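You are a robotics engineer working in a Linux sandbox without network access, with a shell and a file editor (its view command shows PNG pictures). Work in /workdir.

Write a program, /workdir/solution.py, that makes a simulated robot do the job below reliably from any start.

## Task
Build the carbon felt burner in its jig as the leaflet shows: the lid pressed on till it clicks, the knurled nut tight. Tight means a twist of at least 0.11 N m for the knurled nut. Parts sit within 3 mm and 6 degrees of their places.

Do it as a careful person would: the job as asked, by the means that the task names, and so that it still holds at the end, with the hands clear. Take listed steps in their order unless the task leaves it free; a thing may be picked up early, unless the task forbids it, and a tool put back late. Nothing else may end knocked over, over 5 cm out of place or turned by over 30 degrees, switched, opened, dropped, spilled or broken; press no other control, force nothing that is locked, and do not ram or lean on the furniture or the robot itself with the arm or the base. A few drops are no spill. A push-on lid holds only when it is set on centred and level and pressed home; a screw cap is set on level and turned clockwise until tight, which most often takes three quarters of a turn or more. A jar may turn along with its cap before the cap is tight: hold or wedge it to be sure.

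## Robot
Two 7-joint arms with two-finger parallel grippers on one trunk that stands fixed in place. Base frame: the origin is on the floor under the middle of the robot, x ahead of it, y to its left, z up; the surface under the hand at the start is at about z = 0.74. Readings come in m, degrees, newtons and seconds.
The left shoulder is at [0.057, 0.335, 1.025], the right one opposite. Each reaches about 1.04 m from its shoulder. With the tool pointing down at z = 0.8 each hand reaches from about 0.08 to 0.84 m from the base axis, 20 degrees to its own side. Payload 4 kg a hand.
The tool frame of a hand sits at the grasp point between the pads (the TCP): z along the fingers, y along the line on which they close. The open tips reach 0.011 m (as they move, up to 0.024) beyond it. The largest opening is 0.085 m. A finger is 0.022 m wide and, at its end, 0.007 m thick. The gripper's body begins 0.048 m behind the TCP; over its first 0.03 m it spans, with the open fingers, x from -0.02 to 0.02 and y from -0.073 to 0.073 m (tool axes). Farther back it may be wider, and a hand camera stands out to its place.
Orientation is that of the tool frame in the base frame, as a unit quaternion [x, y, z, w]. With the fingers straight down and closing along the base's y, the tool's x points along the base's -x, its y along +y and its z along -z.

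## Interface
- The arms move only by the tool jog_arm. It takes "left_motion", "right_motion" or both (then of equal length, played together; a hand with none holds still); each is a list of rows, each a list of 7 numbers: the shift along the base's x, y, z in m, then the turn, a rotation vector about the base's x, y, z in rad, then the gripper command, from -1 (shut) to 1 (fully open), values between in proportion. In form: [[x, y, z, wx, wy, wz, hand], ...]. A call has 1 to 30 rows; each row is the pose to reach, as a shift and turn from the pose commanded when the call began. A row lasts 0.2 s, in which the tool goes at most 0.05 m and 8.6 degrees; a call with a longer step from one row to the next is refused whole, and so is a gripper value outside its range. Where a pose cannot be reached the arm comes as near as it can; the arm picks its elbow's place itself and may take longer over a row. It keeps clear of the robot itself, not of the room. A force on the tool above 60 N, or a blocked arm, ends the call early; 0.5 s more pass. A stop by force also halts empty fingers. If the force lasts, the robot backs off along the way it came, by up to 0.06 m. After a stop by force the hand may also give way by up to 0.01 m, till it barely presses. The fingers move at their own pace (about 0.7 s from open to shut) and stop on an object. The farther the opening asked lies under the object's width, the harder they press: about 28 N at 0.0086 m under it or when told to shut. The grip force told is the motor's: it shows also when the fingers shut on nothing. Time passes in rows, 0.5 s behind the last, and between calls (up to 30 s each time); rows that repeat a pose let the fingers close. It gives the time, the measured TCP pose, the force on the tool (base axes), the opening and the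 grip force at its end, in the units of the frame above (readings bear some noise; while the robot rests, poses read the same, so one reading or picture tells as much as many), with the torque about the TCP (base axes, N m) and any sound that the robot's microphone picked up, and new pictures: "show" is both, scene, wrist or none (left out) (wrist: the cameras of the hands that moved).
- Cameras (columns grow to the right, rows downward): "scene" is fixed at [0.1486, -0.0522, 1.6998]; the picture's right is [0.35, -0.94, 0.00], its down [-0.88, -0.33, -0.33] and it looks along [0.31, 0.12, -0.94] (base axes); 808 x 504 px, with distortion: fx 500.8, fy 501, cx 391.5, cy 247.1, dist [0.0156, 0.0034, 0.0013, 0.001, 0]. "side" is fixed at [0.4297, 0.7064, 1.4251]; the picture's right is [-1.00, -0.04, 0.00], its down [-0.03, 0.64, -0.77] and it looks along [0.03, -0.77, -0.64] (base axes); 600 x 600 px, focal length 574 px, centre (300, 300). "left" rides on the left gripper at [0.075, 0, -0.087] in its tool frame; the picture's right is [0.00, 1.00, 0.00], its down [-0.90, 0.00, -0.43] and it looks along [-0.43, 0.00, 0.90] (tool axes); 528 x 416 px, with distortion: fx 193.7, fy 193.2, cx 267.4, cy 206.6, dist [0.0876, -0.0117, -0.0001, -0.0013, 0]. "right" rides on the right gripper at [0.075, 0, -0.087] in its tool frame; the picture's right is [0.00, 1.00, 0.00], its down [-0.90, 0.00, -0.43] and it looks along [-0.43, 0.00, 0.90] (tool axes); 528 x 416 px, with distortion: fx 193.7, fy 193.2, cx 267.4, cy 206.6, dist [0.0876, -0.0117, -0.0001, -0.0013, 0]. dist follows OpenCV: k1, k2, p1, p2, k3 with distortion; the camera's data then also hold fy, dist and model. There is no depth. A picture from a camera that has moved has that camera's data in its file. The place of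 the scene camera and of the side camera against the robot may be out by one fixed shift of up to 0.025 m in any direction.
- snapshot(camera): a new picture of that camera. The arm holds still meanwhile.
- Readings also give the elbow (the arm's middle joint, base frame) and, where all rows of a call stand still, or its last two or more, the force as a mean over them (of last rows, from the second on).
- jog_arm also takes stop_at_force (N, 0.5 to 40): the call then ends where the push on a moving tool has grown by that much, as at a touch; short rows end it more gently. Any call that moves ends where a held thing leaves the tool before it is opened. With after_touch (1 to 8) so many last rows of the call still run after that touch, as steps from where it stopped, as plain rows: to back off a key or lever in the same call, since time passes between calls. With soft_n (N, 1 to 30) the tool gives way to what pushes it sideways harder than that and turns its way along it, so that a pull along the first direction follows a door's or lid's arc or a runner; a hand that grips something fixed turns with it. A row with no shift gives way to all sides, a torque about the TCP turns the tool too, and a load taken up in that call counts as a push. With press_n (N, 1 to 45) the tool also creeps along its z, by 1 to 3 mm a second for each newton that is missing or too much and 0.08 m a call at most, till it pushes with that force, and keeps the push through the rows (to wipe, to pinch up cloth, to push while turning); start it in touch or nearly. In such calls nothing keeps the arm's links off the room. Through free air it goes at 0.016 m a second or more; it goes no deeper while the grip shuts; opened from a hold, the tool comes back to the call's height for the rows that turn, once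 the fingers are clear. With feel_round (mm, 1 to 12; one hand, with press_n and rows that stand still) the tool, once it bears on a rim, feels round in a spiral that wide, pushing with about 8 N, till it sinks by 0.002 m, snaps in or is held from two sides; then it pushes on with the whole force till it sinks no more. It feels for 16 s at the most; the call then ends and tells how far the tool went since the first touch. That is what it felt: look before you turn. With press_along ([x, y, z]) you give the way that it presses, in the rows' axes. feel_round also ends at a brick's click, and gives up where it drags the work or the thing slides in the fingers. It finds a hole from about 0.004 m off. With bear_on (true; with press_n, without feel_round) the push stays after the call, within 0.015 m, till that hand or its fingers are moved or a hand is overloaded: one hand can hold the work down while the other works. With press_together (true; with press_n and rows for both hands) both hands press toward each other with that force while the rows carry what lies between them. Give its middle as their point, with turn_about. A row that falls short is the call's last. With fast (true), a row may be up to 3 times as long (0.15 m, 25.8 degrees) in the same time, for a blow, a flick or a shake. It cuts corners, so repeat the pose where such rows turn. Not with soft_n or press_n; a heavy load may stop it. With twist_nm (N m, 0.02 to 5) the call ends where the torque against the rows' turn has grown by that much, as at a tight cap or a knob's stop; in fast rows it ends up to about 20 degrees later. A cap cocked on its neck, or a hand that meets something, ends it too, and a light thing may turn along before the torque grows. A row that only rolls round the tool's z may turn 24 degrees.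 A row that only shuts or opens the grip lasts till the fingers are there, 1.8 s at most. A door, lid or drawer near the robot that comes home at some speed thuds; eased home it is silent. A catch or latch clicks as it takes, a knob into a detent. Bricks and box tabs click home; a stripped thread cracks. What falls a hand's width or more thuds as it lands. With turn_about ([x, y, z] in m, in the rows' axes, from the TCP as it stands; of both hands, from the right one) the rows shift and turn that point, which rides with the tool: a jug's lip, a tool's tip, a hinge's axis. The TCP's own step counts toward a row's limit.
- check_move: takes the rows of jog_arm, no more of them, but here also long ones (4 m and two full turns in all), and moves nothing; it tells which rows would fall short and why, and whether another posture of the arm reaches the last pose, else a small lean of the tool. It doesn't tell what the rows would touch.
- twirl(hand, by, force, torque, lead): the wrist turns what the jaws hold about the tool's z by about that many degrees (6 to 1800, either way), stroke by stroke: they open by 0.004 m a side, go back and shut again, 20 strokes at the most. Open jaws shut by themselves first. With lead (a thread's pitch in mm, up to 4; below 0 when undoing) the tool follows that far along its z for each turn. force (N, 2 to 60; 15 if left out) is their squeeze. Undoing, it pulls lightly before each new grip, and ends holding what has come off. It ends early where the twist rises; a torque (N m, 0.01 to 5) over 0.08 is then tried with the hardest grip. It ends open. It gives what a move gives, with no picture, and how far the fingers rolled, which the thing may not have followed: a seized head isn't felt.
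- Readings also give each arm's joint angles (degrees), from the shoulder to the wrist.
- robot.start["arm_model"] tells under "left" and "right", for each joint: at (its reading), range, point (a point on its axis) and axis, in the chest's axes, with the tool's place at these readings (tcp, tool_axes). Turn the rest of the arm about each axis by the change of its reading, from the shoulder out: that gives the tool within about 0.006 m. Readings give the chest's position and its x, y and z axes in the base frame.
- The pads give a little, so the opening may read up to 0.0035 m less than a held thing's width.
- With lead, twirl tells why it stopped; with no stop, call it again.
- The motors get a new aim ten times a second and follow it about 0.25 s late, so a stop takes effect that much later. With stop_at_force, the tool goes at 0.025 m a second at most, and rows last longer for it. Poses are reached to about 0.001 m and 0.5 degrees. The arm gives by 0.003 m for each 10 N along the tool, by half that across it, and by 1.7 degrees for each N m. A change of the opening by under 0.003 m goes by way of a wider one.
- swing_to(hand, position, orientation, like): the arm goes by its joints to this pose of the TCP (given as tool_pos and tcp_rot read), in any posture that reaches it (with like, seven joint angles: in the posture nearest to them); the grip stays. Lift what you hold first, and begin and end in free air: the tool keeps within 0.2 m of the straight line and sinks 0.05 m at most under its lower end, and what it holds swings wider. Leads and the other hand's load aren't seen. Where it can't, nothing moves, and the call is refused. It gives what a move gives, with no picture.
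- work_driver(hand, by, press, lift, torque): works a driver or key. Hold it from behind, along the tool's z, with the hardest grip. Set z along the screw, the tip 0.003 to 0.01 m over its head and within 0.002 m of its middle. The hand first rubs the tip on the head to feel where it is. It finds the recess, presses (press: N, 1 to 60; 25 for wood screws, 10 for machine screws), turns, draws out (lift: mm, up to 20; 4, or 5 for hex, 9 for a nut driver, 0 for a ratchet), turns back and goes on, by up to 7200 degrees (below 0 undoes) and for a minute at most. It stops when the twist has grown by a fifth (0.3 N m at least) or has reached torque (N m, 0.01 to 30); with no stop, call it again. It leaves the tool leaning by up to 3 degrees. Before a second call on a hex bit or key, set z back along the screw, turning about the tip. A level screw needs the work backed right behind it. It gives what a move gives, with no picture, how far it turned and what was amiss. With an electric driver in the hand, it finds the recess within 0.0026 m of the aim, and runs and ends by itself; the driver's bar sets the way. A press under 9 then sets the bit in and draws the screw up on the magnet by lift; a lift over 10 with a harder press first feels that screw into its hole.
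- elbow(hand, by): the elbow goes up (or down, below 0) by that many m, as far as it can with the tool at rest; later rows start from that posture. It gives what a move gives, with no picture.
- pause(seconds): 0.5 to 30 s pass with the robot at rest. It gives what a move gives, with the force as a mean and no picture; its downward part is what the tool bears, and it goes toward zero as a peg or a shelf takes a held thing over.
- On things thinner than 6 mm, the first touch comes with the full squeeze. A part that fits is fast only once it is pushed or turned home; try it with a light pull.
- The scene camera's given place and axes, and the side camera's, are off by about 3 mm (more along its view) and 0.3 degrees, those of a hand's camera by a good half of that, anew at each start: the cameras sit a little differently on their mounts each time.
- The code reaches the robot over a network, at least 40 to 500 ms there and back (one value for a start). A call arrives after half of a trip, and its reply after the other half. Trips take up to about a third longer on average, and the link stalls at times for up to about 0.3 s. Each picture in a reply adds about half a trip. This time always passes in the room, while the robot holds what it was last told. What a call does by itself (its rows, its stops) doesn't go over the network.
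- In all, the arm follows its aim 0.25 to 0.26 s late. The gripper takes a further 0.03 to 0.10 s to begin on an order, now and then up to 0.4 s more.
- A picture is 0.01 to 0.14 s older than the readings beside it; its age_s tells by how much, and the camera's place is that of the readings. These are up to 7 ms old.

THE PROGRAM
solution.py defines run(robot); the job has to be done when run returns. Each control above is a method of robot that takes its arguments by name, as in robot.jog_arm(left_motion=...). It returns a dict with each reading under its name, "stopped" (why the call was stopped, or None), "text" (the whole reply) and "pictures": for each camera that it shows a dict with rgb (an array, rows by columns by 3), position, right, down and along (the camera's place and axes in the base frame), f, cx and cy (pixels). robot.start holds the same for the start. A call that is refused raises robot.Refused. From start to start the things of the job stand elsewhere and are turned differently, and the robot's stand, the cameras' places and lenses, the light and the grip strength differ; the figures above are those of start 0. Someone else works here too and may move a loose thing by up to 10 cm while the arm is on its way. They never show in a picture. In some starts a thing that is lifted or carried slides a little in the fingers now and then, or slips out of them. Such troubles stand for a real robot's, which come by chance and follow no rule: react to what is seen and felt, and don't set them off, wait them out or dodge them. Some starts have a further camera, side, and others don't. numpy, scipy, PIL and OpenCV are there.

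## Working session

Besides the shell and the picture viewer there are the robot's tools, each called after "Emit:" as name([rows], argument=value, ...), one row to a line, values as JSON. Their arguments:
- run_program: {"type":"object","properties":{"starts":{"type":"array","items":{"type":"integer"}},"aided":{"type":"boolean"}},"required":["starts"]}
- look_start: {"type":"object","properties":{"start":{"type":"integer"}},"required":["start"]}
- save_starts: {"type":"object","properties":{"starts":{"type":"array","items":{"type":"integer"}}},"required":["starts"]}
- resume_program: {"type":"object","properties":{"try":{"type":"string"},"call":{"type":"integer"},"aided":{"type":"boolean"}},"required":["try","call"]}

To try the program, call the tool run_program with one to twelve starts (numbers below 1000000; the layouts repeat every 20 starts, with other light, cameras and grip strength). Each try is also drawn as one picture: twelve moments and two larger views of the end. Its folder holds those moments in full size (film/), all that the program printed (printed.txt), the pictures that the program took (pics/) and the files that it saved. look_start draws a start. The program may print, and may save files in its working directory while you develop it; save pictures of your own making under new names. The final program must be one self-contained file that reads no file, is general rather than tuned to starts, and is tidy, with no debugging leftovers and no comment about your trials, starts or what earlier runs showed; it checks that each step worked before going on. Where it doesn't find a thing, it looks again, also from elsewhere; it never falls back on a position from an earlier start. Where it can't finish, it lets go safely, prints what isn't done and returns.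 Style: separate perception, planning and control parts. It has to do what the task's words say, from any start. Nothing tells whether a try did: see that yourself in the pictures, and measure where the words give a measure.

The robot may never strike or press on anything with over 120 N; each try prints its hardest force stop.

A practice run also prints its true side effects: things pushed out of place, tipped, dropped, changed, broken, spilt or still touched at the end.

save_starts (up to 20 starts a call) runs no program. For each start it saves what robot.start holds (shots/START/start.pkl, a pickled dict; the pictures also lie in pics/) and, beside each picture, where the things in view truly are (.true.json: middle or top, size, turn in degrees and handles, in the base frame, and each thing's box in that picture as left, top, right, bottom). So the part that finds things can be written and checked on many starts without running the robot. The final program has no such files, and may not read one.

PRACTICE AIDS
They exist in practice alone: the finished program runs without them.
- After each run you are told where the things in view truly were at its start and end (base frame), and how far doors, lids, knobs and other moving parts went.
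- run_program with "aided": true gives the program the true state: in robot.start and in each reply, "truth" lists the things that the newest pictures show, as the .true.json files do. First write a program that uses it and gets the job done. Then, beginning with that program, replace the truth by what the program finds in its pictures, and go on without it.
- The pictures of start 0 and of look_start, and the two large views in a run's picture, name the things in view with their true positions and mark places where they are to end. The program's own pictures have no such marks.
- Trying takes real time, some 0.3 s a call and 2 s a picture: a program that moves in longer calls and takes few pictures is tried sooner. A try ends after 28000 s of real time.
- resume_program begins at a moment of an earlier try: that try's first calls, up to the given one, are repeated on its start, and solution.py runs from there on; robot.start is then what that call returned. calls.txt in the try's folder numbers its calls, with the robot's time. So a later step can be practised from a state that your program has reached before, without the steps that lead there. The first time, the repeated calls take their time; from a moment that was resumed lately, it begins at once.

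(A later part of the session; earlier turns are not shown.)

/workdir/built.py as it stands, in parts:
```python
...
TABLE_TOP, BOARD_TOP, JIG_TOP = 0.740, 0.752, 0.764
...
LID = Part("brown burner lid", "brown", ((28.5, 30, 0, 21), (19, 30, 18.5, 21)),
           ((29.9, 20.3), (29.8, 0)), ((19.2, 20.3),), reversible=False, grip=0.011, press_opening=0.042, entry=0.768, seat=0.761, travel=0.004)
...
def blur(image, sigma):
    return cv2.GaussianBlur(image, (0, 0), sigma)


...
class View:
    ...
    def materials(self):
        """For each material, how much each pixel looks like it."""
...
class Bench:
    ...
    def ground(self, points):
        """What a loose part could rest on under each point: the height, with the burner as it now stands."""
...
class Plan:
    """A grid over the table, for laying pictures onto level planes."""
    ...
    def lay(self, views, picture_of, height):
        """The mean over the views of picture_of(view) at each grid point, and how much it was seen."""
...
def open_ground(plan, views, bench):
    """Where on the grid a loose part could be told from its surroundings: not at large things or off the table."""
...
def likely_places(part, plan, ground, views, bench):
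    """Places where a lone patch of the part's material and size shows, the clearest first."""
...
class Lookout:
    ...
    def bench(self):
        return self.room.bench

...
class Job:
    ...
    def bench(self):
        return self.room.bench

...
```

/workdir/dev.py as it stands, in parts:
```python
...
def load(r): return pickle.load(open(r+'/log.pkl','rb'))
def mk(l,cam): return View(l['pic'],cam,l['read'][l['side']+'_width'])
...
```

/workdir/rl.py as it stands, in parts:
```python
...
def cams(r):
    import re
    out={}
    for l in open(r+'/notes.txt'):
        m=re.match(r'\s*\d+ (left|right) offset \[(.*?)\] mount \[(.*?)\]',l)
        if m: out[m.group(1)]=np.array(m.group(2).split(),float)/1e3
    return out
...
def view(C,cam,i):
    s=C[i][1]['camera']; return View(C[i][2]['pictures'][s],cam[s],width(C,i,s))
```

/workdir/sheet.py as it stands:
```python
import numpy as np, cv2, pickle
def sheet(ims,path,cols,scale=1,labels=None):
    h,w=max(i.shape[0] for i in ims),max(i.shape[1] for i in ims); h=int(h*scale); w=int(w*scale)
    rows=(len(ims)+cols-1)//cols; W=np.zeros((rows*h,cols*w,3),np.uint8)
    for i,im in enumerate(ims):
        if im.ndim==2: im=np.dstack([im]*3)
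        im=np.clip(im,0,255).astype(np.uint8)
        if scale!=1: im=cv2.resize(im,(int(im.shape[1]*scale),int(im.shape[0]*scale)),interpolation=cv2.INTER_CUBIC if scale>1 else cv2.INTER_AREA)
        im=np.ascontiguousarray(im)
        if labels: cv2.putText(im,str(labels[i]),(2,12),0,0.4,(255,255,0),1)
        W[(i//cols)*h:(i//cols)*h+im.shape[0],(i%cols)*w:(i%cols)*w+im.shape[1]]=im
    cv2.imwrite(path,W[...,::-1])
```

```bash
cd /workdir && cat src/h_plan.py src/i_hand.py
```

```text
# ======================================================================================
# Planning
# ======================================================================================

SIDES = {"left": 1, "right": -1}
TRAVEL_HEIGHT = 0.865       # of the TCP: the fingers and what they hold pass over everything on the board
SPARE_OPENING = 0.014


def box_gap(points, half):
    beyond = abs(points) - half
    return np.linalg.norm(np.maximum(beyond, 0), axis=-1) + np.minimum(beyond.max(-1), 0)


def cylinder_gap(points, pose, radius, height):
    along = (points - pose.centre) @ pose.axis
    across = np.sqrt(np.maximum(((points - pose.centre) ** 2).sum(-1) - along ** 2, 0))
    return box_gap(np.stack([across, along], -1), (radius, height / 2))


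def box_surface(x, y, z, spacing):
    lines = [np.linspace(low, high, int(abs(high - low) / spacing) + 2) for low, high in (x, y, z)]
    points = box_corners(*lines)
    return points[((points == points.min(0)) | (points == points.max(0))).any(1)]


@lru_cache(maxsize=None)
def finger_tips(width):
    """Points on the last stretch of both fingers, in the tool frame."""
    tip, half = finger_reach(width), width / 2
    return np.vstack([box_surface((-0.011, 0.011), (side * half, side * (half + 0.0075)), (tip - 0.02, tip), 0.0076)
                      for side in (-1, 1)])


@lru_cache(maxsize=None)
def hand_points(width):
    """Points on the whole hand with its camera and wrist, in the tool frame."""
    mix = np.linspace(0, 1, 4)[:, None, None, None]
    linkage = [(mix * hull[:, None] + (1 - mix) * hull).reshape(-1, 3) for hull in gripper_hulls(width)]
    body = [box_surface((-0.04, 0.04), (-0.04, 0.04), (-0.14, -0.08), 0.02),
            box_surface((0.04, 0.102), (-0.025, 0.025), (-0.125, -0.078), 0.015),
            box_surface((-0.047, 0.085), (-0.047, 0.047), (-0.33, -0.145), 0.03)]
    linkage = np.unique(np.round(np.vstack(linkage) / 0.002), axis=0) * 0.002
    return np.vstack([linkage[linkage[:, 2] < finger_reach(width) - 0.02]] + body)


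@dataclass
class Room:
    """All that the hands have to keep clear of."""
    bench: Bench
    loose: dict = field(default_factory=dict)       # part -> its last sighting

    def gap(self, points, but=None):
        """How far each point is from the nearest thing, but for one loose part."""
        bench = self.bench
        local = bench.on_board(points) - TABLE_TOP * UP
        peg = bench.board + turn(UP, bench.yaw) @ PEG_ON_BOARD + BOARD_TOP * UP
        cylinders = [(Pose(peg), 0.003, 0.03), (Pose(bench.tin + BOARD_TOP * UP), 0.003, 2 * (STUD_TOP - BOARD_TOP))]
        cylinders += [(seated_pose(part, bench.tin), part.radius, part.height) for part in [TIN] + bench.built]
        cylinders += [(seen.pose, part.radius, part.height) for part, seen in self.loose.items() if part is not but]
        gaps = [points[..., 2] - TABLE_TOP, bench.leaflet_gap(points) - 0.004,
                box_gap(local, np.r_[BOARD_HALF, BOARD_TOP - TABLE_TOP]),
                box_gap(local - bench.on_board(bench.tin), (JIG_HALF, JIG_HALF, JIG_TOP - TABLE_TOP))]
        low, high = points.reshape(-1, 3).min(0), points.reshape(-1, 3).max(0)
        gaps += [cylinder_gap(points, *cylinder) for cylinder in cylinders
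                 if box_gap(cylinder[0].centre - (low + high) / 2, (high - low) / 2) < 0.09]
        return np.min(gaps, 0)

    def hand_gap(self, position, rotation, width, but=None):
        """The gap round the hand; its bulk is to keep 6 mm more than its finger tips."""
        return min(self.gap(position + finger_tips(width) @ rotation.T, but).min(),
                   self.gap(position + hand_points(width) @ rotation.T, but).min() - 0.006)


@dataclass
class Grasp:
    position: np.ndarray
    rotation: np.ndarray
    width: float            # of the part between the pads
    held: Pose              # the part in the tool's frame
    cost: float

    @property
    def opening(self):
        return round(self.width + SPARE_OPENING, 4)

    @property
    def approach(self):
        """Where the fingers start their last stretch, clear of the part."""
        return self.position - 0.04 * self.rotation[:, 2]


def yaw_of(rotation):
    """The tool's turn about the vertical, from the pose in which the fingers close along y."""
    return np.degrees(np.arctan2(-rotation[0, 1], rotation[1, 1]))


def wrist_strain(rotation, side):
    """0 for a turn that comes easily to this hand, 1 at the end of its range."""
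    yaw = (SIDES[side] * yaw_of(rotation) + 120) % 360 - 120
    return max(-yaw / 75, (yaw - 45) / 150, 0) + abs(yaw) / 2000


def hands_for(place):
    return sorted(SIDES, key=lambda side: -SIDES[side] * place[1])


def pad_contact(part, held):
    """The length of the held part's flank that lies well within the pads."""
    _, _, bottom, top = part.solid[0]
    line = held.centre + np.outer(np.linspace(bottom, top, 40) / 1000 - part.height / 2, held.axis)
    inside = np.minimum(0.011 - abs(line[:, 0]), finger_reach(2 * part.radius) - line[:, 2])
    return ramp(inside, 0, 0.004).mean() * (top - bottom) / 1000


PITCHES = np.arange(-48, 61, 3)
PITCHED_UPS = np.array([tool_rotation(0, pitch)[2] for pitch in PITCHES])       # the vertical in the tool's frame


@lru_cache(maxsize=None)
def hand_heights(width):
    """For each pitch, how far the TCP has to stay above the ground for the hand's sake."""
    return np.maximum(0.0015 - (finger_tips(width) @ PITCHED_UPS.T).min(0),
                      0.009 - (hand_points(round(width + SPARE_OPENING, 4)) @ PITCHED_UPS.T).min(0))


def best_release(part, held):
    """The cost, the tool's pitch and the TCP's height for letting the held part go.

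    Let go well short of its tipping angle it ends upright; where that is out of reach it is laid on its side.
    """
    tipping = np.degrees(np.arctan2(2 * part.radius, part.height))
    tilt = np.degrees(np.arccos(np.clip(PITCHED_UPS @ held.axis, -1, 1)))
    touching = (part.radius * np.sin(np.radians(tilt)) + part.height / 2 * abs(np.cos(np.radians(tilt)))
                - PITCHED_UPS @ held.centre)
    fall = np.maximum(hand_heights(2 * part.radius) - touching, 0)
    cost = np.select([fall > 0.005, tilt < 0.55 * tipping, (tilt > 60) & (tilt < min(172 - tipping, 105))],
                     [np.inf, 6 * tilt / tipping, 7 + abs(tilt - 85) / 10], np.inf) + fall / 0.002 + abs(PITCHES) / 60
    best = cost.argmin()
    return cost[best], PITCHES[best], touching[best] + fall[best]


@lru_cache(maxsize=None)
def holds_at(part, slant, turning):
    """Ways for the part to sit between the pads with the fingers at this slant to its axis, and their costs."""
    if slant == 0:
        spots = [(0, part.grip - part.height / 2 - less) for less in ((0, 0.001, 0.002) if turning else (0,))]
    else:
        spots = itertools.product(np.arange(-0.012, 0.0121, 0.002), np.arange(-0.009, 0.0121, 0.0015))
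    holds = []
    for across, depth in spots:
        held = Pose(np.array([across, 0, finger_reach(2 * part.radius) - depth]), turn([0, 1, 0], -slant) @ -UP)
        contact = pad_contact(part, held)
        if contact > 0.0025:
            holds.append((held, 3 * ramp(contact, 0.009, 0.0025) + (best_release(part, held)[0] if turning else 0)))
    return [(held, cost) for held, cost in holds if cost < np.inf]


def grasps_for(part, pose, room, turning):
    """Grasps across the part's flank: along its axis, or at any slant if it is first to be turned upright."""
    width, frame = 2 * part.radius, frame_about(pose.axis)
    tips = np.vstack([finger_tips(round(width + SPARE_OPENING, 4)), finger_tips(width)])
    start = np.degrees(np.arctan2(frame[1, 1], frame[0, 1]))
    grasps = []
    for spin, slant in itertools.product(start + np.arange(0, 360, 10), range(-180, 180, 9) if turning else [0]):
        closing = heading(spin) @ frame
        along = turn(closing, slant) @ -pose.axis
        lean = angle_between(along, -UP)
        if lean > 58 or abs(closing[2]) > 0.5 or not holds_at(part, slant, turning):
            continue
        rotation = np.stack([np.cross(closing, along), closing, along], 1)
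        helds, costs = zip(*holds_at(part, slant, turning))
        positions = pose.centre - np.array([held.centre for held in helds]) @ rotation.T
        gaps = room.gap(positions[:, None] + tips @ rotation.T, part).min(1)
        costs = costs + 2 * ramp(gaps, 0.003, 0.001) + 0.5 * ramp(gaps, 0.015, 0.003) + np.where(gaps > 0.001, 0, np.inf)
        best = costs.argmin()
        if costs[best] < np.inf:
            grasps.append(Grasp(positions[best], rotation, width, helds[best], costs[best] + lean / 60 + abs(closing[2])))
    return grasps


def is_clear(grasp, part, room):
    """Whether the hand can come down to the grasp and rise from it."""
    stations = [(grasp.position, grasp.width), (grasp.position, grasp.opening), (grasp.approach, grasp.opening),
                ((grasp.position + grasp.approach) / 2, grasp.opening), (grasp.position + 0.02 * UP, grasp.width)]
    return all(room.hand_gap(position, grasp.rotation, width, part) > 0.001 for position, width in stations)


def free_spots(part, room, side):
    """Places on the board where the part can stand with room round it, the best first."""
    bench = room.bench
    local = box_corners(np.arange(-0.085, 0.086, 0.017), np.arange(-0.165, 0.166, 0.015), [0])
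    spots = bench.board + local @ turn(UP, bench.yaw).T
    around = spots[:, None] + np.vstack([RING[::2] * part.radius, np.zeros(3)]) + (BOARD_TOP + 0.012) * UP
    others = [seen for other, seen in room.loose.items() if other is not part]
    gaps = [np.linalg.norm((spots - seen.pose.centre)[:, :2], axis=1) - seen.part.radius for seen in others]
    gaps += [box_gap(local - bench.on_board(bench.tin), (JIG_HALF, JIG_HALF, 1)),
             np.linalg.norm(local - PEG_ON_BOARD, axis=1), bench.leaflet_gap(around).min(1)]
    room_round = np.min(gaps, 0) - part.radius
    easy = np.linalg.norm(spots[:, :2] - [0.47, SIDES[side] * 0.12], axis=1)
    order = np.argsort(10 * ramp(room_round, 0.05, 0.015) + 10 * easy)
    return spots[order][room_round[order] > 0.015] + BOARD_TOP * UP


def set_downs(part, grasp, room, side):
    """Tool poses in which the held part can be let go on a free spot."""
    cost, pitch, height = best_release(part, grasp.held)
    for spot, yaw in itertools.product(free_spots(part, room, side)[:40:4], (0, 45, 90, 135, -45, 180)):
        rotation = tool_rotation(SIDES[side] * yaw, pitch)
        position = spot - (rotation @ grasp.held.centre) * [1, 1, 0] + height * UP
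        if cost < np.inf and is_clear(replace(grasp, position=position, rotation=rotation), part, room):
            yield position, rotation


def over_burner(part, grasp, room, side):
    """The tool pose in which the held part is home."""
    yield seated_pose(part, room.bench.tin).centre - TOOL_DOWN @ grasp.held.centre, TOOL_DOWN


def viewpoint(place, offset, yaw, height, room):
    """A pose of the open hand near the place, as low as the things round it allow."""
    position, rotation = place * [1, 1, 0] + [offset[0], offset[1], height], tool_rotation(yaw)
    while room.hand_gap(position, rotation, 0.085) < 0.018 and position[2] < 1.05:
        position = position + 0.005 * UP
    return position, rotation
# ======================================================================================
# Control: one hand
# ======================================================================================

FULL_OPENING = 0.085
HOME_POSTURE = [-50, 25, -70, 90, 25, 85, 140]


class Trouble(Exception):
    """A step did not work."""


class Dropped(Exception):
    """What a hand held has left it."""


class Hand:
    """One arm. Rows count from the commanded pose, which is kept here; readings scatter round it."""

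    def __init__(self, robot, side):
        self.robot, self.side, self.sign = robot, side, SIDES[side]
        self.camera = Camera()
        self.opening, self.parked, self.load = FULL_OPENING, False, None
        self.offsets, self.sounds = [], set()
        self._read(robot.start)
        self._lose_aim()

    def _read(self, reply):
        self.reply = reply
        self.position = np.array(reply[f"{self.side}_tool_pos"], float)
        self.rotation = Rotation.from_quat(reply[f"{self.side}_tcp_rot"]).as_matrix()
        self.force = np.array(reply[f"{self.side}_contact_force"], float)
        self.torque = np.array(reply[f"{self.side}_torque"], float)
        self.width = reply[f"{self.side}_width"]
        self.sounds.update(re.findall(r"[a-z]+", str(reply.get("heard") or "")))

    def _lose_aim(self):
        """After the arm has moved by itself, the reading is the best guess of the commanded pose."""
        self.aim, self.aim_rotation, self.aim_readings = self.position.copy(), self.rotation.copy(), 1

    def _mend_aim(self):
        self.aim_readings = min(self.aim_readings + 1, 30)
        error = self.position - self.aim
        twist = Rotation.from_matrix(self.rotation @ self.aim_rotation.T).as_rotvec()
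        if np.linalg.norm(error) > 0.008 or np.linalg.norm(twist) > 0.05:
            self._lose_aim()
        elif np.linalg.norm(self.force) < 2.5:
            self.aim = self.aim + error / self.aim_readings
            self.aim_rotation = Rotation.from_rotvec(twist / self.aim_readings).as_matrix() @ self.aim_rotation

    def _row(self, position, rotation, share=1.0):
        twist = Rotation.from_matrix(rotation @ self.aim_rotation.T).as_rotvec()
        grip = np.clip(2 * self.opening / FULL_OPENING - 1, -1, 1)
        return [float(value) for value in np.r_[share * (position - self.aim), share * twist, grip]]

    def jog(self, rows, **options):
        self.parked = False
        self._read(self.robot.jog_arm(**{f"{self.side}_motion": rows}, **options))
        if self.load and self.width < self.load - 0.0045:
            self.load = None
            self._lose_aim()
            raise Dropped(self.position)

    def still(self, count=1):
        return [self._row(self.aim, self.aim_rotation)] * count

    def move(self, position, rotation=None, pace=0.04, rest=0, **options):
        """Goes straight to the pose, pace metres a row. False if it was stopped or fell short."""
        position = np.array(position, float)
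        rotation = self.aim_rotation if rotation is None else rotation
        for _ in range(40):
            whole = np.array(self._row(position, rotation))
            count = int(max(np.linalg.norm(whole[:3]) / pace, np.linalg.norm(whole[3:6]) / np.radians(8))) + 1
            now = min(count, 30 - rest)
            rows = [self._row(position, rotation, (k + 1) / count) for k in range(now)]
            self.jog(rows + rows[-1:] * rest * (now == count), **options)
            shift = np.array(rows[-1][:3])
            if self.reply["stopped"]:
                if "force" in self.reply["stopped"] and "stop_at_force" in options and np.linalg.norm(whole[3:6]) < 0.01:
                    self.aim = self.aim + unit(shift) * (unit(shift) @ (self.position - self.aim))
                else:
                    self._lose_aim()
                if "left the tool" in self.reply["stopped"]:
                    continue
                return False
            self.aim = self.aim + shift
            self.aim_rotation = Rotation.from_rotvec(rows[-1][3:6]).as_matrix() @ self.aim_rotation
            if now == count:
                break
        if rest or np.linalg.norm(self.position - self.aim) > 0.02:
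            self._mend_aim()
        return np.linalg.norm(self.position - position) < 0.012

    def route(self, position, rotation):
        """The poses on the way there: up, across above everything, and down."""
        level = max(TRAVEL_HEIGHT, min(position[2], self.aim[2]))
        start = np.r_[self.aim[:2], max(level, self.aim[2])]
        end = np.r_[position[:2], max(level, position[2])]
        poses = [(start, self.aim_rotation), (end, rotation), (position, rotation)]
        if Rotation.from_matrix(rotation @ self.aim_rotation.T).magnitude() > np.radians(110):
            poses.insert(1, ((start + end) / 2, tool_rotation(60 * self.sign)))
        return poses

    def travel(self, position, rotation, pace=0.04, rest=0):
        poses = self.route(np.array(position, float), rotation)
        wanted = [pose for pose, before in zip(poses, [(self.aim, self.aim_rotation)] + poses)
                  if np.linalg.norm(pose[0] - before[0]) > 0.002 or not np.allclose(pose[1], before[1], atol=0.01)]
        for pose in wanted[:-1]:
            self.move(*pose, pace)
        return self.move(position, rotation, pace, rest)

    def can_reach(self, poses):
        rows = [self._row(*pose) for pose in poses]
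        try:
            return "every row is in reach" in self.robot.check_move(**{f"{self.side}_motion": rows})["text"]
        except self.robot.Refused:
            return False

    def grip(self, opening):
        self.opening, self.load = opening, None
        self.jog(self.still())

    def take_hold(self, width):
        """Shuts on a thing of this width; from now on its loss raises Dropped. False if it is not there."""
        self.grip(width - 0.009)
        self.jog(self.still(2))
        self.load = width if -0.004 < self.width - width < 0.0025 else None
        return self.load is not None

    def twist(self, degrees, torque):
        """Turns clockwise, slowly; True if the torque was felt before the turn was over."""
        rotations = [turn(-UP, degrees * (k + 1) / 30) @ self.aim_rotation for k in range(30)]
        self.jog([self._row(self.aim, rotation) for rotation in rotations], twist_nm=torque)
        self._lose_aim()
        return bool(re.search("torque|twist", self.reply["stopped"] or ""))

    def press(self, force, rows=5, **options):
        self.jog(self.still(rows), press_n=force, **options)
        self._lose_aim()

    def twirl(self, **options):
        self._read(self.robot.twirl(hand=self.side, **options))
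        self.opening, self.load = self.width, None
        self._lose_aim()

    def look(self):
        picture = self.robot.snapshot(camera=self.side)["pictures"][self.side]
        view = View(picture, self.camera, self.width)
        self.offsets.append(self.position - view.tool_position + self.camera.offset)
        return view

    def look_from(self, position, rotation):
        self.opening = FULL_OPENING
        self.travel(position, rotation, rest=2)
        return self.look()

    def park(self):
        """Out of the other hand's way, in a posture that leaves the wrist room to turn."""
        if self.parked:
            return
        position, rotation = np.array([0.40, 0.38 * self.sign, 1.10]), tool_rotation(20 * self.sign)
        if self.aim[2] < 0.97:
            self.move(np.r_[self.aim[:2], max(self.aim[2], TRAVEL_HEIGHT)])
            self.move([np.clip(self.aim[0], 0.36, 0.45), self.aim[1], 0.98])
        try:
            self._read(self.robot.swing_to(hand=self.side, position=position.tolist(), like=HOME_POSTURE,
                                           orientation=Rotation.from_matrix(rotation).as_quat().tolist()))
            self.aim, self.aim_rotation, self.aim_readings = position, rotation, 30
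            self._mend_aim()
        except self.robot.Refused:
            self.move(position, rotation)
        self.parked = True
```

```bash
cd /workdir && cat src/j_job.py src/k_job.py
```

```text
# ======================================================================================
# Control: looking
# ======================================================================================

GOOD_SCORE = 0.75
CLOSE_VIEWS = (((0.02, 0.05), 0), ((0.02, -0.05), 0))
FURTHER_VIEWS = (((-0.035, 0.0), 0), ((0.075, 0.0), 0), ((0.05, 0.0), 75))
SURVEY = ((-0.10, 0.06, 0.92), (-0.10, 0.22, 0.92), (0.04, 0.22, 0.92), (0.04, 0.06, 0.92))
WIDE_SURVEY = ((-0.16, 0.13, 0.95), (-0.14, 0.36, 0.95), (0.0, 0.38, 0.95), (0.12, 0.32, 0.98),
               (0.0, 0.15, 0.95), (0.12, 0.02, 0.98))


def note(*words):  #DBG
    print(*[np.round(w, 4) if isinstance(w, (float, np.floating, np.ndarray)) else w for w in words])  #DBG


class Lookout:
    """Moves the hands' cameras about, and keeps the room's model up to date."""

    def __init__(self, hands):
        self.hands = hands
        self.room = None
        self.upper_ends = {}        # part -> its axis when it was last let go

    @property
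    def bench(self):
        return self.room.bench

    def take(self, side):
        """This hand, with the other one out of the way."""
        for other in self.hands.values():
            if other.side != side:
                other.park()
        return self.hands[side]

    def get_ready(self):
        views = []
        for hand in self.hands.values():
            hand.park()
        for side in SIDES:
            hand = self.take(side)
            own = self.find_board(hand)
            own += self.calibrate(hand)
            own += self.survey_views(hand, SURVEY)
            learn_colours(hand.camera, own, self.bench)
            views += own
        refine_board(self.bench, views)
        self.bench.leaflet = find_leaflet(views)
        self.bench.tin = measure_tin(self.bench, self.burner_views(hand))
        self.room.loose = find_parts(PARTS, views, self.bench, 0.14)
        note("tin", self.bench.tin, "board", self.bench.board, self.bench.yaw, "leaflet", self.bench.leaflet)  #DBG
        for s in self.room.loose.values():  #DBG
            note("  survey", s.part.name, s.pose.centre, int(s.pose.tilt), round(s.score, 2))  #DBG

    def find_board(self, hand):
        views = []
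        for x, y in ((0.42, 0.10), (0.50, 0.0), (0.42, 0.25)):
            views.append(hand.look_from([x, y * hand.sign, 1.05], tool_rotation()))
            bench = self.bench if self.room else find_bench(views)
            if bench:
                self.room = self.room or Room(bench)
                return views
        raise Trouble("the board with the tin was not found")

    def calibrate(self, hand):
        """Turns the hand about its camera over the jig."""
        views = []
        for yaw, pitch in ((0, 25), (0, -18), (60, 0), (120, 20), (120, -18)):
            rotation = tool_rotation(yaw * hand.sign, pitch)
            hand.move(self.bench.tin + 0.945 * UP - rotation @ CAMERA_IN_TOOL, rotation, rest=2)
            views.append(hand.look())
        hand.camera.offset = np.median(hand.offsets, 0)
        hand.camera.mount = calibrate_mount(views, self.bench)
        note(hand.side, "offset", hand.camera.offset * 1e3, "mount", hand.camera.mount[:3] * 1e3)  #DBG
        return views

    def survey_views(self, hand, stations):
        return [hand.look_from(*viewpoint(self.bench.tin, (x, y * hand.sign), 0, z, self.room)) for x, y, z in stations]

    def near_views(self, hand, place, stations, height):
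        return [hand.look_from(*viewpoint(place, (x, y * hand.sign), yaw * hand.sign, height, self.room))
                for (x, y), yaw in stations]

    def burner_views(self, hand):
        return self.near_views(hand, self.bench.tin, CLOSE_VIEWS[::-1], 0.84)

    def close_look(self, part, place):
        """A sighting of the part from near by, or None if it is not at the place."""
        hand = self.take(hands_for(place)[0])
        views, best = [], None
        for stations in (CLOSE_VIEWS, FURTHER_VIEWS):
            views += self.near_views(hand, place, stations, 0.815)
            best = search_part(part, place, views, self.bench, 0.012)
            note("  close", part.name, *((best.pose.centre, best.pose.axis, round(best.score, 2)) if best else ()))  #DBG
            if best is None or best.score < 0.5 or (best.score > 1.0 and best.pose.tilt < 0.1):
                break
            place = best.pose.centre
        if best is None or best.score < GOOD_SCORE:
            return None
        rivals = [search_part(other, best.pose.centre, views, self.bench, 0.006) for other in PARTS
                  if best.score < 1.1 and other is not part and other not in self.bench.built
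                  and other.material == part.material]
        return None if any(rival and rival.score > best.score + 0.1 for rival in rivals) else best

    def search(self, part, views):
        """Finds the part in views of the table, and then from near by; or None."""
        found = find_parts([other for other in PARTS if other not in self.bench.built], views, self.bench, 0.3, 5)
        for other, seen in found.items():
            note("  search", other.name, seen.pose.centre, int(seen.pose.tilt), round(seen.score, 2))  #DBG
            if other is part or seen.score > (1.05 if other in self.room.loose else GOOD_SCORE):
                self.room.loose[other] = seen
        return self.close_look(part, found[part].pose.centre) if part in found else None

    def search_round(self, part, place):
        hand = self.take(hands_for(place)[0])
        stations = (((-0.01, 0.06), 0), ((0.06, 0.0), 0), ((-0.01, -0.06), 0))
        return self.search(part, self.near_views(hand, place, stations, 0.92))

    def search_table(self, part, stations):
        return self.search(part, [view for side in SIDES for view in self.survey_views(self.take(side), stations)])

    def search_jig(self, part):
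        hand = self.take(hands_for(self.bench.tin)[0])
        seen = find_in_jig(part, self.bench, self.near_views(hand, self.bench.tin, CLOSE_VIEWS + FURTHER_VIEWS, 0.86))
        note("  jig", part.name, seen.pose.centre, seen.pose.axis, round(seen.score, 2))  #DBG
        return seen if seen.score > GOOD_SCORE else None

    def looks_for(self, part, last_place):
        """Looks ever more widely; yields a sighting or None for each look."""
        if part in self.room.loose:
            last_place = self.room.loose[part].pose.centre
            yield self.close_look(part, last_place)
        if last_place is not None:
            yield self.search_round(part, last_place)
            if np.linalg.norm((last_place - self.bench.tin)[:2]) < 0.1:
                yield self.search_jig(part)
        yield self.search_table(part, SURVEY)
        yield self.search_table(part, WIDE_SURVEY)
        yield self.search_jig(part)

    def locate(self, part, last_place=None):
        """The part's pose, seen just now from near by."""
        for seen in self.looks_for(part, last_place):
            if seen:
                pose = settled(part, seen.pose, self.bench)
                pose = upper_end_first(part, pose, self.upper_ends.get(part), self.bench)
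                self.room.loose[part] = Sighting(part, pose, seen.score)
                return pose
            self.room.loose.pop(part, None)
        raise Trouble(f"the {part.name} was not found")


# ======================================================================================
# Control: the job
# ======================================================================================

SLID = 0.0009           # a held part that shows this far from where it did has moved in the fingers
HOME_PLAY = 0.0022      # a part's top is to be this near to its height


class Job:
    def __init__(self, robot):
        self.hands = {side: Hand(robot, side) for side in SIDES}
        self.lookout = Lookout(self.hands)
        self.regrips = 0

    @property
    def room(self):
        return self.lookout.room

    @property
    def bench(self):
        return self.room.bench

    # ---------------------------------------------------------------- picking up and putting down

    def choose(self, part, pose, turning):
        """The best hand and grasp that reach the part and then the burner, or a free spot if it is to be turned."""
        endings = set_downs if turning else over_burner
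        options = [(grasp.cost + wrist_strain(grasp.rotation, side) + 1.5 * rank, side, grasp)
                   for grasp in grasps_for(part, pose, self.room, turning)
                   for rank, side in enumerate(hands_for(pose.centre)) if wrist_strain(grasp.rotation, side) < 1.1]
        options = (option for option in sorted(options, key=lambda option: option[0]) if is_clear(option[2], part, self.room))
        for asked, (_, side, grasp) in enumerate(itertools.islice(options, 120 if turning else 30)):
            hand = self.lookout.take(side)
            lifted = np.r_[grasp.position[:2], TRAVEL_HEIGHT]
            way = hand.route(grasp.approach, grasp.rotation) + [(grasp.position, grasp.rotation), (lifted, grasp.rotation)]
            if not hand.can_reach(way):
                continue
            for position, rotation in itertools.islice(endings(part, grasp, self.room, side), 6):
                above = np.r_[position[:2], TRAVEL_HEIGHT]
                between = ((lifted + above) / 2, tool_rotation(60 * hand.sign))
                if hand.can_reach(way + [between, (above, rotation), (position, rotation)]):
                    note("  grasp", side, "yaw", int(yaw_of(grasp.rotation)), "tilt", int(angle_between(grasp.rotation[:, 2], -UP)), "cost", round(grasp.cost, 2), "held", grasp.held.centre, grasp.held.axis, "asked", asked, best_release(part, grasp.held)[:2] if turning else "")  #DBG
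                    return hand, grasp, (position, rotation)
        return None

    def pick(self, hand, pose, grasp):
        """Takes hold of the part; False if the fingers did not get it."""
        hand.opening = grasp.opening
        hand.travel(grasp.approach, grasp.rotation, rest=1)
        if hand.move(grasp.position, pace=0.004, rest=1, stop_at_force=4):
            if hand.take_hold(grasp.width):
                note("  closed", hand.width, hand.force, hand.reply[hand.side + "_grasp_force"])  #DBG
                grasp.held = Pose(pose.seen_from(hand.position, hand.rotation).centre * [1, 0, 1], grasp.held.axis)
                return True
            hand.grip(grasp.opening)
        note("  PICK FAILED", hand.position, grasp.position, hand.force)  #DBG
        hand.move(grasp.approach, pace=0.01)
        return False

    def carry(self, hand, part, grasp):
        """Takes the part above the burner; False if it does not sit in the fingers as it should."""
        before = measure_in_hand(part, grasp.held, hand.look())
        hand.move(hand.aim + 0.02 * UP, pace=0.006)
        hand.travel(self.bench.tin + TRAVEL_HEIGHT * UP, TOOL_DOWN, pace=0.025, rest=2)
        view = hand.look()
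        after, loose = (measure_in_hand(part, before.pose, view, loose) for loose in (False, True))
        note("  in hand", grasp.held.centre * 1e3, before.pose.centre * 1e3, round(before.score, 2), after.pose.centre * 1e3, round(after.score, 2), "free", loose.pose.centre * 1e3, loose.pose.axis, round(loose.score, 2), hand.width)  #DBG
        if np.linalg.norm(after.pose.centre - before.pose.centre) > SLID or loose.score > after.score + 0.15:
            note("  SLID")  #DBG
            grasp.held = loose.pose
            return False
        grasp.held = Pose((before.pose.centre + after.pose.centre) / 2, grasp.held.axis)
        return True

    def set_down(self, hand, part, grasp, position, rotation):
        """Lowers the held part onto the board, and lets go."""
        hand.travel(position + 0.03 * UP, rotation, pace=0.025)
        if hand.move(position + 0.006 * UP, pace=0.003, stop_at_force=3):
            hand.move(position - 0.0008 * UP, pace=0.001, stop_at_force=2.5)
        note("  set down at", (hand.position - position) * 1e3, hand.force, hand.width)  #DBG
        pose = grasp.held.carried_by(hand.position, hand.rotation)
        self.room.loose[part] = Sighting(part, pose, 0.0)
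        self.lookout.upper_ends[part] = pose.axis
        hand.grip(grasp.opening)
        hand.move(hand.aim - 0.04 * hand.aim_rotation[:, 2], pace=0.008)

    def put_aside(self, hand, part, grasp):
        """Puts the held part on a free spot of the board, the way up that it is held."""
        hand.move(np.r_[hand.aim[:2], max(hand.aim[2], TRAVEL_HEIGHT)], pace=0.006)
        as_held = replace(grasp, held=Pose(grasp.held.centre, grasp.held.axis * -np.sign(grasp.held.axis[2])))
        for end in set_downs(part, as_held, self.room, hand.side):
            if hand.can_reach(hand.route(*end)):
                return self.set_down(hand, part, grasp, *end)
        raise Trouble(f"there is no room to put the {part.name} down")

    def stand_up(self, part, pose):
        """Moves a part that leans, lies or is hard to get at to a free spot, and turns it toward upright."""
        plan = self.choose(part, pose, turning=True)
        if plan is None:
            raise Trouble(f"there is no way to take hold of the {part.name}")
        hand, grasp, end = plan
        if self.pick(hand, pose, grasp):
            hand.move(hand.aim + 0.02 * UP, pace=0.006)
            self.set_down(hand, part, grasp, *end)

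    # ---------------------------------------------------------------- putting a part on the burner

    def lower_on(self, hand, part, grasp):
        """Lowers the held part onto the burner, feeling round where it meets a rim.

        Gives how far above its loose seat it stays; infinity if it has gone beside the burner.
        """
        def tool_at(height):
            return self.bench.tin + (height + part.height / 2) * UP - TOOL_DOWN @ grasp.held.centre

        seat = tool_at(part.loose_seat)
        hand.move(tool_at(STUD_TOP + 0.012), TOOL_DOWN, pace=0.01, rest=1)
        hand.move(tool_at(part.entry + 0.002), pace=0.004, stop_at_force=4)
        for reach in (3, 3, 4, None):
            hand.move(seat - max(0.003, part.travel - 0.001) * UP, pace=0.0015, stop_at_force=4)
            note("  down", (hand.position - seat) * 1e3, hand.force, hand.reply["stopped"] is not None)  #DBG
            if hand.position[2] < seat[2] + 0.0012 or reach is None:
                break
            hand.press(8, feel_round=reach)
            note("  felt", (hand.position - seat) * 1e3, hand.force, hand.reply["stopped"])  #DBG
            if np.linalg.norm((hand.position - seat)[:2]) > 0.0055:
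                return np.inf
            if hand.position[2] < seat[2] + 0.0012:
                hand.move(np.r_[seat[:2], hand.aim[2] + 0.0005], rest=1)
                note("  centred", (hand.position - seat) * 1e3, hand.force)  #DBG
                break
        return hand.position[2] - seat[2]

    def let_go(self, hand, part):
        hand.grip(2 * part.radius + 0.010)
        hand.move(np.r_[hand.aim[:2], 0.84 + 0.015 * (part.seat > 0.78)], pace=0.012)

    def press_top(self, hand, part, force, yaw=0):
        """Touches the part's top with both finger tips, and presses if need be; gives how much too high it stays."""
        top = self.bench.tin + (part.seat + part.height + finger_reach(part.press_opening)) * UP
        clear = top + (max(part.entry - part.seat, STUD_TOP - part.seat - part.height) + 0.008) * UP
        hand.move(np.r_[hand.aim[:2], max(clear[2], hand.aim[2])], pace=0.012)
        hand.opening = part.press_opening
        hand.move(clear, tool_rotation(yaw * hand.sign), rest=4)
        if hand.move(top + 0.004 * UP, pace=0.003, stop_at_force=3):
            hand.move(top - 0.005 * UP, pace=0.001, stop_at_force=3)
        note("  touch", (hand.position - top) * 1e3, hand.force)  #DBG
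        if hand.reply["stopped"] and (hand.position[2] > top[2] + HOME_PLAY or part is LID):
            hand.press(force if hand.position[2] < top[2] + 0.007 else 6, rows=8)
            note("  press", force, (hand.position - top) * 1e3, hand.force, hand.sounds)  #DBG
        rise = hand.position[2] - top[2]
        hand.move(np.r_[hand.aim[:2], clear[2]], pace=0.012)
        return rise

    def finish_plain(self, hand, part):
        self.let_go(hand, part)
        return abs(self.press_top(hand, part, 6)) < HOME_PLAY

    def finish_lid(self, hand, part):
        """Presses the lid till it clicks; False if it is not on."""
        self.let_go(hand, part)
        for force, yaw in ((22, 0), (32, 90), (42, 45)):
            rise = self.press_top(hand, part, force, yaw)
            if "snap" in hand.sounds:
                return True
            if rise < -0.003 or rise > 0.005:
                break
        return False

    # ---------------------------------------------------------------- the nut

    def straddle_nut(self, hand, depth, rotation=None):
        """Brings the open fingers round the nut, their tips so far below its top when it is home."""
        at = self.bench.tin + (NUT.seat + NUT.height - depth + finger_reach(2 * NUT.radius)) * UP
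        hand.opening = 2 * NUT.radius + 0.012
        hand.move(np.r_[at[:2], hand.aim[2]], rotation, rest=3)
        hand.move(at, pace=0.004, rest=1, stop_at_force=4)

    def run_nut_down(self, hand):
        """Twirls the nut till the twist rises."""
        for _ in range(5):
            hand.twirl(by=1800, force=20, torque=NUT_TWIRL, lead=NUT_PITCH_MM)
            note("  twirl", hand.position, [l for l in hand.reply["text"].splitlines() if not l.startswith(("left", "right", "chest"))])  #DBG
            if "twist" in (hand.reply["stopped"] or ""):
                break
            self.straddle_nut(hand, 0.007)

    def tighten_nut(self, hand):
        """Turns slowly with the hardest grip; True once the wrist feels a twist well over the one asked for."""
        for twist in NUT_TWISTS:
            self.straddle_nut(hand, NUT.grip, tool_rotation(45 + 45 * hand.sign))
            hand.grip(0.0)
            tight = hand.width > NUT.radius and hand.twist(90, twist)
            note("  tighten", twist, tight, hand.width, hand.torque, yaw_of(hand.rotation), hand.reply["stopped"])  #DBG
            hand.grip(2 * NUT.radius + 0.012)
            if tight:
                return True
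        return False

    def undo_nut(self, hand):
        """Unscrews a nut that has seized on its way, and leaves it on the stud's end."""
        self.straddle_nut(hand, 0.005)
        for _ in range(4):
            hand.twirl(by=-1080, force=35, lead=-NUT_PITCH_MM)
            note("  undo", hand.position, hand.width, [l for l in hand.reply["text"].splitlines() if not l.startswith(("left", "right", "chest"))])  #DBG
            if hand.width < 2 * NUT.radius + 0.002:
                break

    def finish_nut(self, hand, part):
        """Screws the nut down and tight; False if it has to be set on anew."""
        hand.press(4, rows=4)
        for attempt in range(3):
            self.run_nut_down(hand)
            self.let_go(hand, part)
            hand.park()
            hand.travel(self.bench.tin + TRAVEL_HEIGHT * UP, TOOL_DOWN)
            rise = self.press_top(hand, part, 6)
            if rise < -HOME_PLAY:
                return False
            if rise < HOME_PLAY and self.tighten_nut(hand):
                self.let_go(hand, part)
                return True
            if rise > HOME_PLAY and attempt:
                break
            self.straddle_nut(hand, 0.007)
        self.undo_nut(hand)
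        self.let_go(hand, part)
        return False

    # ---------------------------------------------------------------- the whole

    def try_part(self, part, pose):
        """One go at a part that was just seen: it is stood up, put aside again, or built in, which gives True."""
        plan = pose.tilt < 0.1 and self.choose(part, pose, turning=False)
        if not plan:
            self.stand_up(part, pose)
            return False
        hand, grasp, _ = plan
        if not self.pick(hand, pose, grasp):
            return False
        if not self.carry(hand, part, grasp) and self.regrips < 3:
            self.regrips += 1
            self.put_aside(hand, part, grasp)
            return False
        hand.sounds.clear()
        rise = self.lower_on(hand, part, grasp)
        if part is NUT and rise < -0.0025:      # its thread catches one way up only, and its faces look alike
            grasp.held = Pose(grasp.held.centre, -grasp.held.axis)
            rise = np.inf
        if rise > max(0.0015, (part.entry - part.loose_seat) / 3):
            note("  STUCK", rise)  #DBG
            self.put_aside(hand, part, grasp)
            return False
        self.room.loose.pop(part, None)
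        self.lookout.upper_ends.pop(part, None)
        return {LID: self.finish_lid, NUT: self.finish_nut}.get(part, self.finish_plain)(hand, part)

    def build_in(self, part):
        last_place, self.regrips = None, 0
        for _ in range(16):
            pose = self.lookout.locate(part, last_place)
            try:
                if self.try_part(part, pose):
                    self.bench.built.append(part)
                    return
                last_place = self.bench.tin
            except Dropped as loss:
                note("  DROPPED", loss.args[0])  #DBG
                last_place = loss.args[0]
                self.room.loose.pop(part, None)
        raise Trouble(f"the {part.name} would not go home")

    def build(self):
        self.lookout.get_ready()
        for part in PARTS:
            self.build_in(part)
            if part.seat < LID.seat:
                hand = next(hand for hand in self.hands.values() if not hand.parked)
                self.bench.tin = (self.bench.tin + measure_tin(self.bench, self.lookout.burner_views(hand))) / 2
            note("  BUILT", part.name, self.bench.tin, max(hand.reply["time"] for hand in self.hands.values()))  #DBG
        for hand in self.hands.values():
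            hand.park()


def run(robot):
    Job(robot).build()
```

```bash
cd /workdir && cat mk.py ed.py n.sh rl.py t2.py recorder.py; cat a4.py; ls runs
```

```text
"""mk.py [final]: builds solution.py (with a recorder unless final)"""
import glob,sys,re
src='\n\n'.join(open(f).read() for f in sorted(glob.glob('/workdir/src/*.py'))).rstrip()+'\n'
if len(sys.argv)>1 and sys.argv[1]=='final':
    src=''.join(l for l in src.splitlines(True) if not l.rstrip().endswith('#DBG')); src=re.sub(r'\n{4,}','\n\n\n',src)
else:
    src+=open('/workdir/recorder.py').read()
    if len(sys.argv)>1: src+=open(sys.argv[1]).read()
open('/workdir/solution.py','w').write(src)
def edit(p,*pairs):
    p='/workdir/src/'+p; s=open(p).read()
    for a,b in pairs:
        if isinstance(a,tuple):
            i=s.index(a[0]); j=s.index(a[1],i) if a[1] else len(s); s=s[:i]+b+s[j:]
        else:
            assert s.count(a)==1,(p,a,s.count(a)); s=s.replace(a,b)
    open(p,'w').write(s)
#!/bin/bash
# n.sh run [pattern]: compact notes
sed -e 's/  */ /g' -e 's/\(\.[0-9][0-9][0-9]\)[0-9]\b/\1/g' -e 's/stopped in row/row/' -e 's/; the commanded pose.*//' runs/$1/notes.txt | grep -E "${2:-.}" | cut -c1-${3:-190}
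from dev import *
def calls(r): return pickle.load(open(r+'/calls.pkl','rb'))
def cams(r):
    import re
    out={}
    for l in open(r+'/notes.txt'):
        m=re.match(r'\s*\d+ (left|right) offset \[(.*?)\] mount \[(.*?)\]',l)
        if m: out[m.group(1)]=np.array(m.group(2).split(),float)/1e3
    return out
def snaps(C): return [i for i,c in enumerate(C) if c[0]=='snapshot']
def tr(c,name):
    for t in c[2].get('truth') or []:
        if t['name']==name: return t
def width(C,i,s):
    while s+'_width' not in C[i][2]: i-=1
    return C[i][2][s+'_width']
def setup(r):
    """re-derive cameras and bench from a run"""
    f=r+'/setup.pkl'
    C=calls(r)
    if os.path.exists(f): return (C,)+pickle.load(open(f,'rb'))
    off=cams(r); cam={s:Camera(offset=off[s]) for s in off}; S=snaps(C); bench=None; allv=[]
    for s in ('left','right'):
        idx=[i for i in S if C[i][1]['camera']==s][:10]
        V=lambda i:View(C[i][2]['pictures'][s],cam[s],width(C,i,s))
        bench=bench or find_bench([V(idx[0])])
        cam[s].mount=calibrate_mount([V(i) for i in idx[1:6]],bench)
        own=[V(i) for i in idx]; learn_colours(cam[s],own,bench); allv+=own
    refine_board(bench,allv); bench.leaflet=find_leaflet(allv)
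    idx=[i for i in S if C[i][1]['camera']=='right'][10:12]
    bench.tin=measure_tin(bench,[View(C[i][2]['pictures']['right'],cam['right'],width(C,i,'right')) for i in idx])
    pickle.dump((cam,bench),open(f,'wb')); return C,cam,bench
def view(C,cam,i):
    s=C[i][1]['camera']; return View(C[i][2]['pictures'][s],cam[s],width(C,i,s))
from dev import *
from multiprocessing import Pool
cv2.setNumThreads(1)
S=pickle.load(open('setup.pkl','rb'))
def f(r):
    L=load(r); T=truth(L); cams,b=S[r]; b.built=[]; t0=time.time(); o=r[-2:]; out=[]; st=[]
    if 's' in sys.argv[1]:
      vs=[mk(l,cams[l['side']]) for l in L[1:] if l['tag'] in('first','survey','rot','calib')]
      reg=lambda P:(abs(b.on_board(P)[...,:2])<BOARD_HALF+[0.14,0.2]).all(-1)
      F=find_parts(PARTS,vs,b,0.14); pickle.dump(F,open(r+'/F.pkl','wb')); o+=' %2ds '%(time.time()-t0)
      for p in PARTS:
        ts=[t for t in [tof(l,p.name) for l in L] if t]
        if p not in F: o+='| MISSING '+p.name; continue
        s=F[p]; t=min(ts,key=lambda t:np.linalg.norm(s.pose.centre-t['centre'])); e=np.linalg.norm(s.pose.centre-t['centre'])*1e3; tt=min(t['tilt'],180-t['tilt'])
        if e>4 or abs(tt-s.pose.tilt)>10: o+='|S %s %.1f %d/%d %.2f'%(p.name[-6:],e,s.pose.tilt,tt,s.score)
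    if 'c' in sys.argv[1]:
      for p in PARTS:
        ls=[l for l in L if l['tag']=='look '+p.name]; ts=[tof(l,p.name) for l in ls]
        if len(ls)<2 or None in ts or ts[0]['centre']!=ts[1]['centre']: continue
        t=ts[0]; vs=[mk(l,cams[l['side']]) for l in ls]; tt=min(t['tilt'],180-t['tilt'])
        s=search_part(p,np.array(t['centre'])+[.003,-.003,.002],vs,b,0.010)
        if s is None: continue
        e=np.linalg.norm(s.pose.centre-t['centre'])*1e3; st.append((p.name,s.score,e))
        if e>2.5 or abs(tt-s.pose.tilt)>4:
            out+=[(crop(v,p,s.pose,zoom=1.2),r[-2:]+' %d/%d'%(s.pose.tilt,tt)) for v in vs]; o+='|C %s %.1f %d/%d %.2f'%(p.name[-6:],e,s.pose.tilt,tt,s.score)
    return o,out,st
with Pool(2) as P:
    A=[];ST=[]
    for o,out,st in P.imap(f,R8+R7): print(o); A+=out; ST+=st
if A: sheet([a for a,_ in A],'v/a.png',10,1,[l for _,l in A])
if ST:
  for p in PARTS: print(p.name,np.sort([s for n,s,e in ST if n==p.name])[[0,1,2,9,-1]])


import pickle as _pk, io as _io, sys as _sys, traceback as _tb, time as _tm
np.set_printoptions(suppress=True, linewidth=200)
class _Rec:
    def __init__(s, r): s._r = r; s.log = []; s.start = r.start; s.Refused = r.Refused
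    def __getattr__(s, n):
        f = getattr(s._r, n)
        def g(**k):
            try: r = f(**k)
            except s.Refused as e: print('REFUSED', n, e); raise
            s.log.append((n, k, dict(r))); return r
        return g
_run = run
def run(robot):
    global note
    rec = _Rec(robot); out = _sys.stdout; _sys.stdout = buf = _io.StringIO(); _n = note; t0 = _tm.process_time()
    note = lambda *w: _n('%3d' % len(rec.log), *w)
    try: _run(rec)
    except Exception: print(_tb.format_exc())
    finally:
        _sys.stdout = out; open('notes.txt', 'w').write(buf.getvalue()); _pk.dump(rec.log, open('calls.pkl', 'wb'))
        print('cpu', int(_tm.process_time() - t0), buf.getvalue().strip().splitlines()[-1][:200])
from dev import *
S=pickle.load(open('setup.pkl','rb')); r='/workdir/runs/008_start54'; L=load(r); cams,b=S[r]; b.built=[]
vs=[mk(l,cams[l['side']]) for l in L[1:] if l['tag'] in('first','survey','rot','calib')]
plan=Plan(0.002); g=open_ground(plan,vs,b); P=likely_places(LID,plan,g,vs,b); print(P)
P0=np.array([0.508,-0.148,0.75]); s=search_part(LID,P0,vs,b,0.013); print(s.pose,s.score)
looks,_=plan.lay(vs,lambda v:v.materials['brown'],0.76); st,_=plan.lay(vs, lambda view: ramp(abs(view.tones[2]), 0.02, 0.055).astype(np.float32), BOARD_TOP)
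rgb=np.dstack([plan.lay(vs,lambda v:v.rgb[...,k].astype(np.float32),0.752)[0] for k in range(3)])
sheet([rgb*(0.5+0.5*g[...,None]),looks*255],'v/a2.png',2,0.8)
002_start0
003_start18
004_start18
005_start18
006_start18
007_start20
007_start21
007_start22
007_start24
007_start29
007_start30
007_start31
007_start33
008_start41
008_start43
008_start45
008_start46
008_start47
008_start48
008_start49
008_start52
008_start54
008_start55
008_start56
008_start57
009_start18
010_start18
011_start18
012_start18
013_start18
014_start0
014_start1
014_start10
014_start9
```

```bash
cd /workdir && cat dev.py | head -60; cat > a4.py <<'E'
from dev import *
S=pickle.load(open('setup.pkl','rb')); r='/workdir/runs/008_start54'; L=load(r); cams,b=S[r]; b.built=[]
vs=[mk(l,cams[l['side']]) for l in L[1:] if l['tag'] in('first','survey','rot','calib')]
plan=Plan(0.002); g=open_ground(plan,vs,b); P=likely_places(LID,plan,g,vs,b); print(P)
part=LID;bench=b;views=vs;ground=g
height = blur(np.minimum(bench.height(plan.points), BOARD_TOP), 4) + 0.75 * part.height
looks, _ = plan.lay(views, lambda view: view.materials[part.material], height)
size = max(part.radius, part.height / 3) + 0.002
reach = np.arange(-int(size / plan.step) - 8, int(size / plan.step) + 9) * plan.step
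distance = np.hypot(reach[:, None], reach)
disc, ring = distance < size, abs(distance - size - 0.011) < 0.004
patch = cv2.filter2D((looks * ground).astype(np.float32), -1, disc / disc.sum() - 1.5 * ring / ring.sum())
patch = blur(patch, 1.5) * ground
sl=np.s_[140:250,170:280]
print(plan.points[sl][0,0],patch.max())
sheet([looks[sl]*255,ground[sl]*255.,patch[sl]*500+128],'v/a2.png',3,3)
E
OMP_NUM_THREADS=1 python3 a4.py
```

```text
import glob,pickle,sys,time,os
src='\n\n'.join(open(f).read() for f in sorted(glob.glob('/workdir/src/*.py')))
open('/workdir/built.py','w').write(src.rstrip()+'\n')
from built import *
from sheet import sheet
np.set_printoptions(precision=2,suppress=True,linewidth=200)
def load(r): return pickle.load(open(r+'/log.pkl','rb'))
def mk(l,cam): return View(l['pic'],cam,l['read'][l['side']+'_width'])
def truth(L):
    T={}
    for l in L:
        for t in l['truth'] or []: T.setdefault(t['name'],t)
    return T
R8=sorted(glob.glob('/workdir/runs/008_*')); R7=sorted(glob.glob('/workdir/runs/007_*'))
def crop(v,part,pose,size=150,draw=True,zoom=1.):
    uv=v.project(pose.centre); h=(max(part.radius*2,part.height)*0.92/np.linalg.norm(v.position-pose.centre)*193+3)*zoom; sc=size/2/h
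    im=cv2.warpAffine(v.rgb,np.array([[sc,0,size/2-uv[0]*sc],[0,sc,size/2-uv[1]*sc]]),(size,size),flags=cv2.INTER_CUBIC)
    im=((im/255.)**.75*255).astype(np.uint8)
    if draw:
        o=outline(part,pose,v)
        for p,b,s in zip((v.project(o.points)-uv)*sc+size/2,o.bright,v.sees(o.points)):
            x,y=np.round(p).astype(int)
            if s and 0<=x<size-1 and 0<=y<size-1: im[y:y+2,x:x+2]=(255,0,255) if b else (0,255,0)
    return im
def tof(l,name):
    for t in l['truth'] or []:
        if t['name']==name: return t
[[ 0.5  -0.12  0.76]
 [ 0.77 -0.51  0.76]
 [ 0.95 -0.45  0.76]]
[ 0.4  -0.26  0.  ] 0.29665995
```

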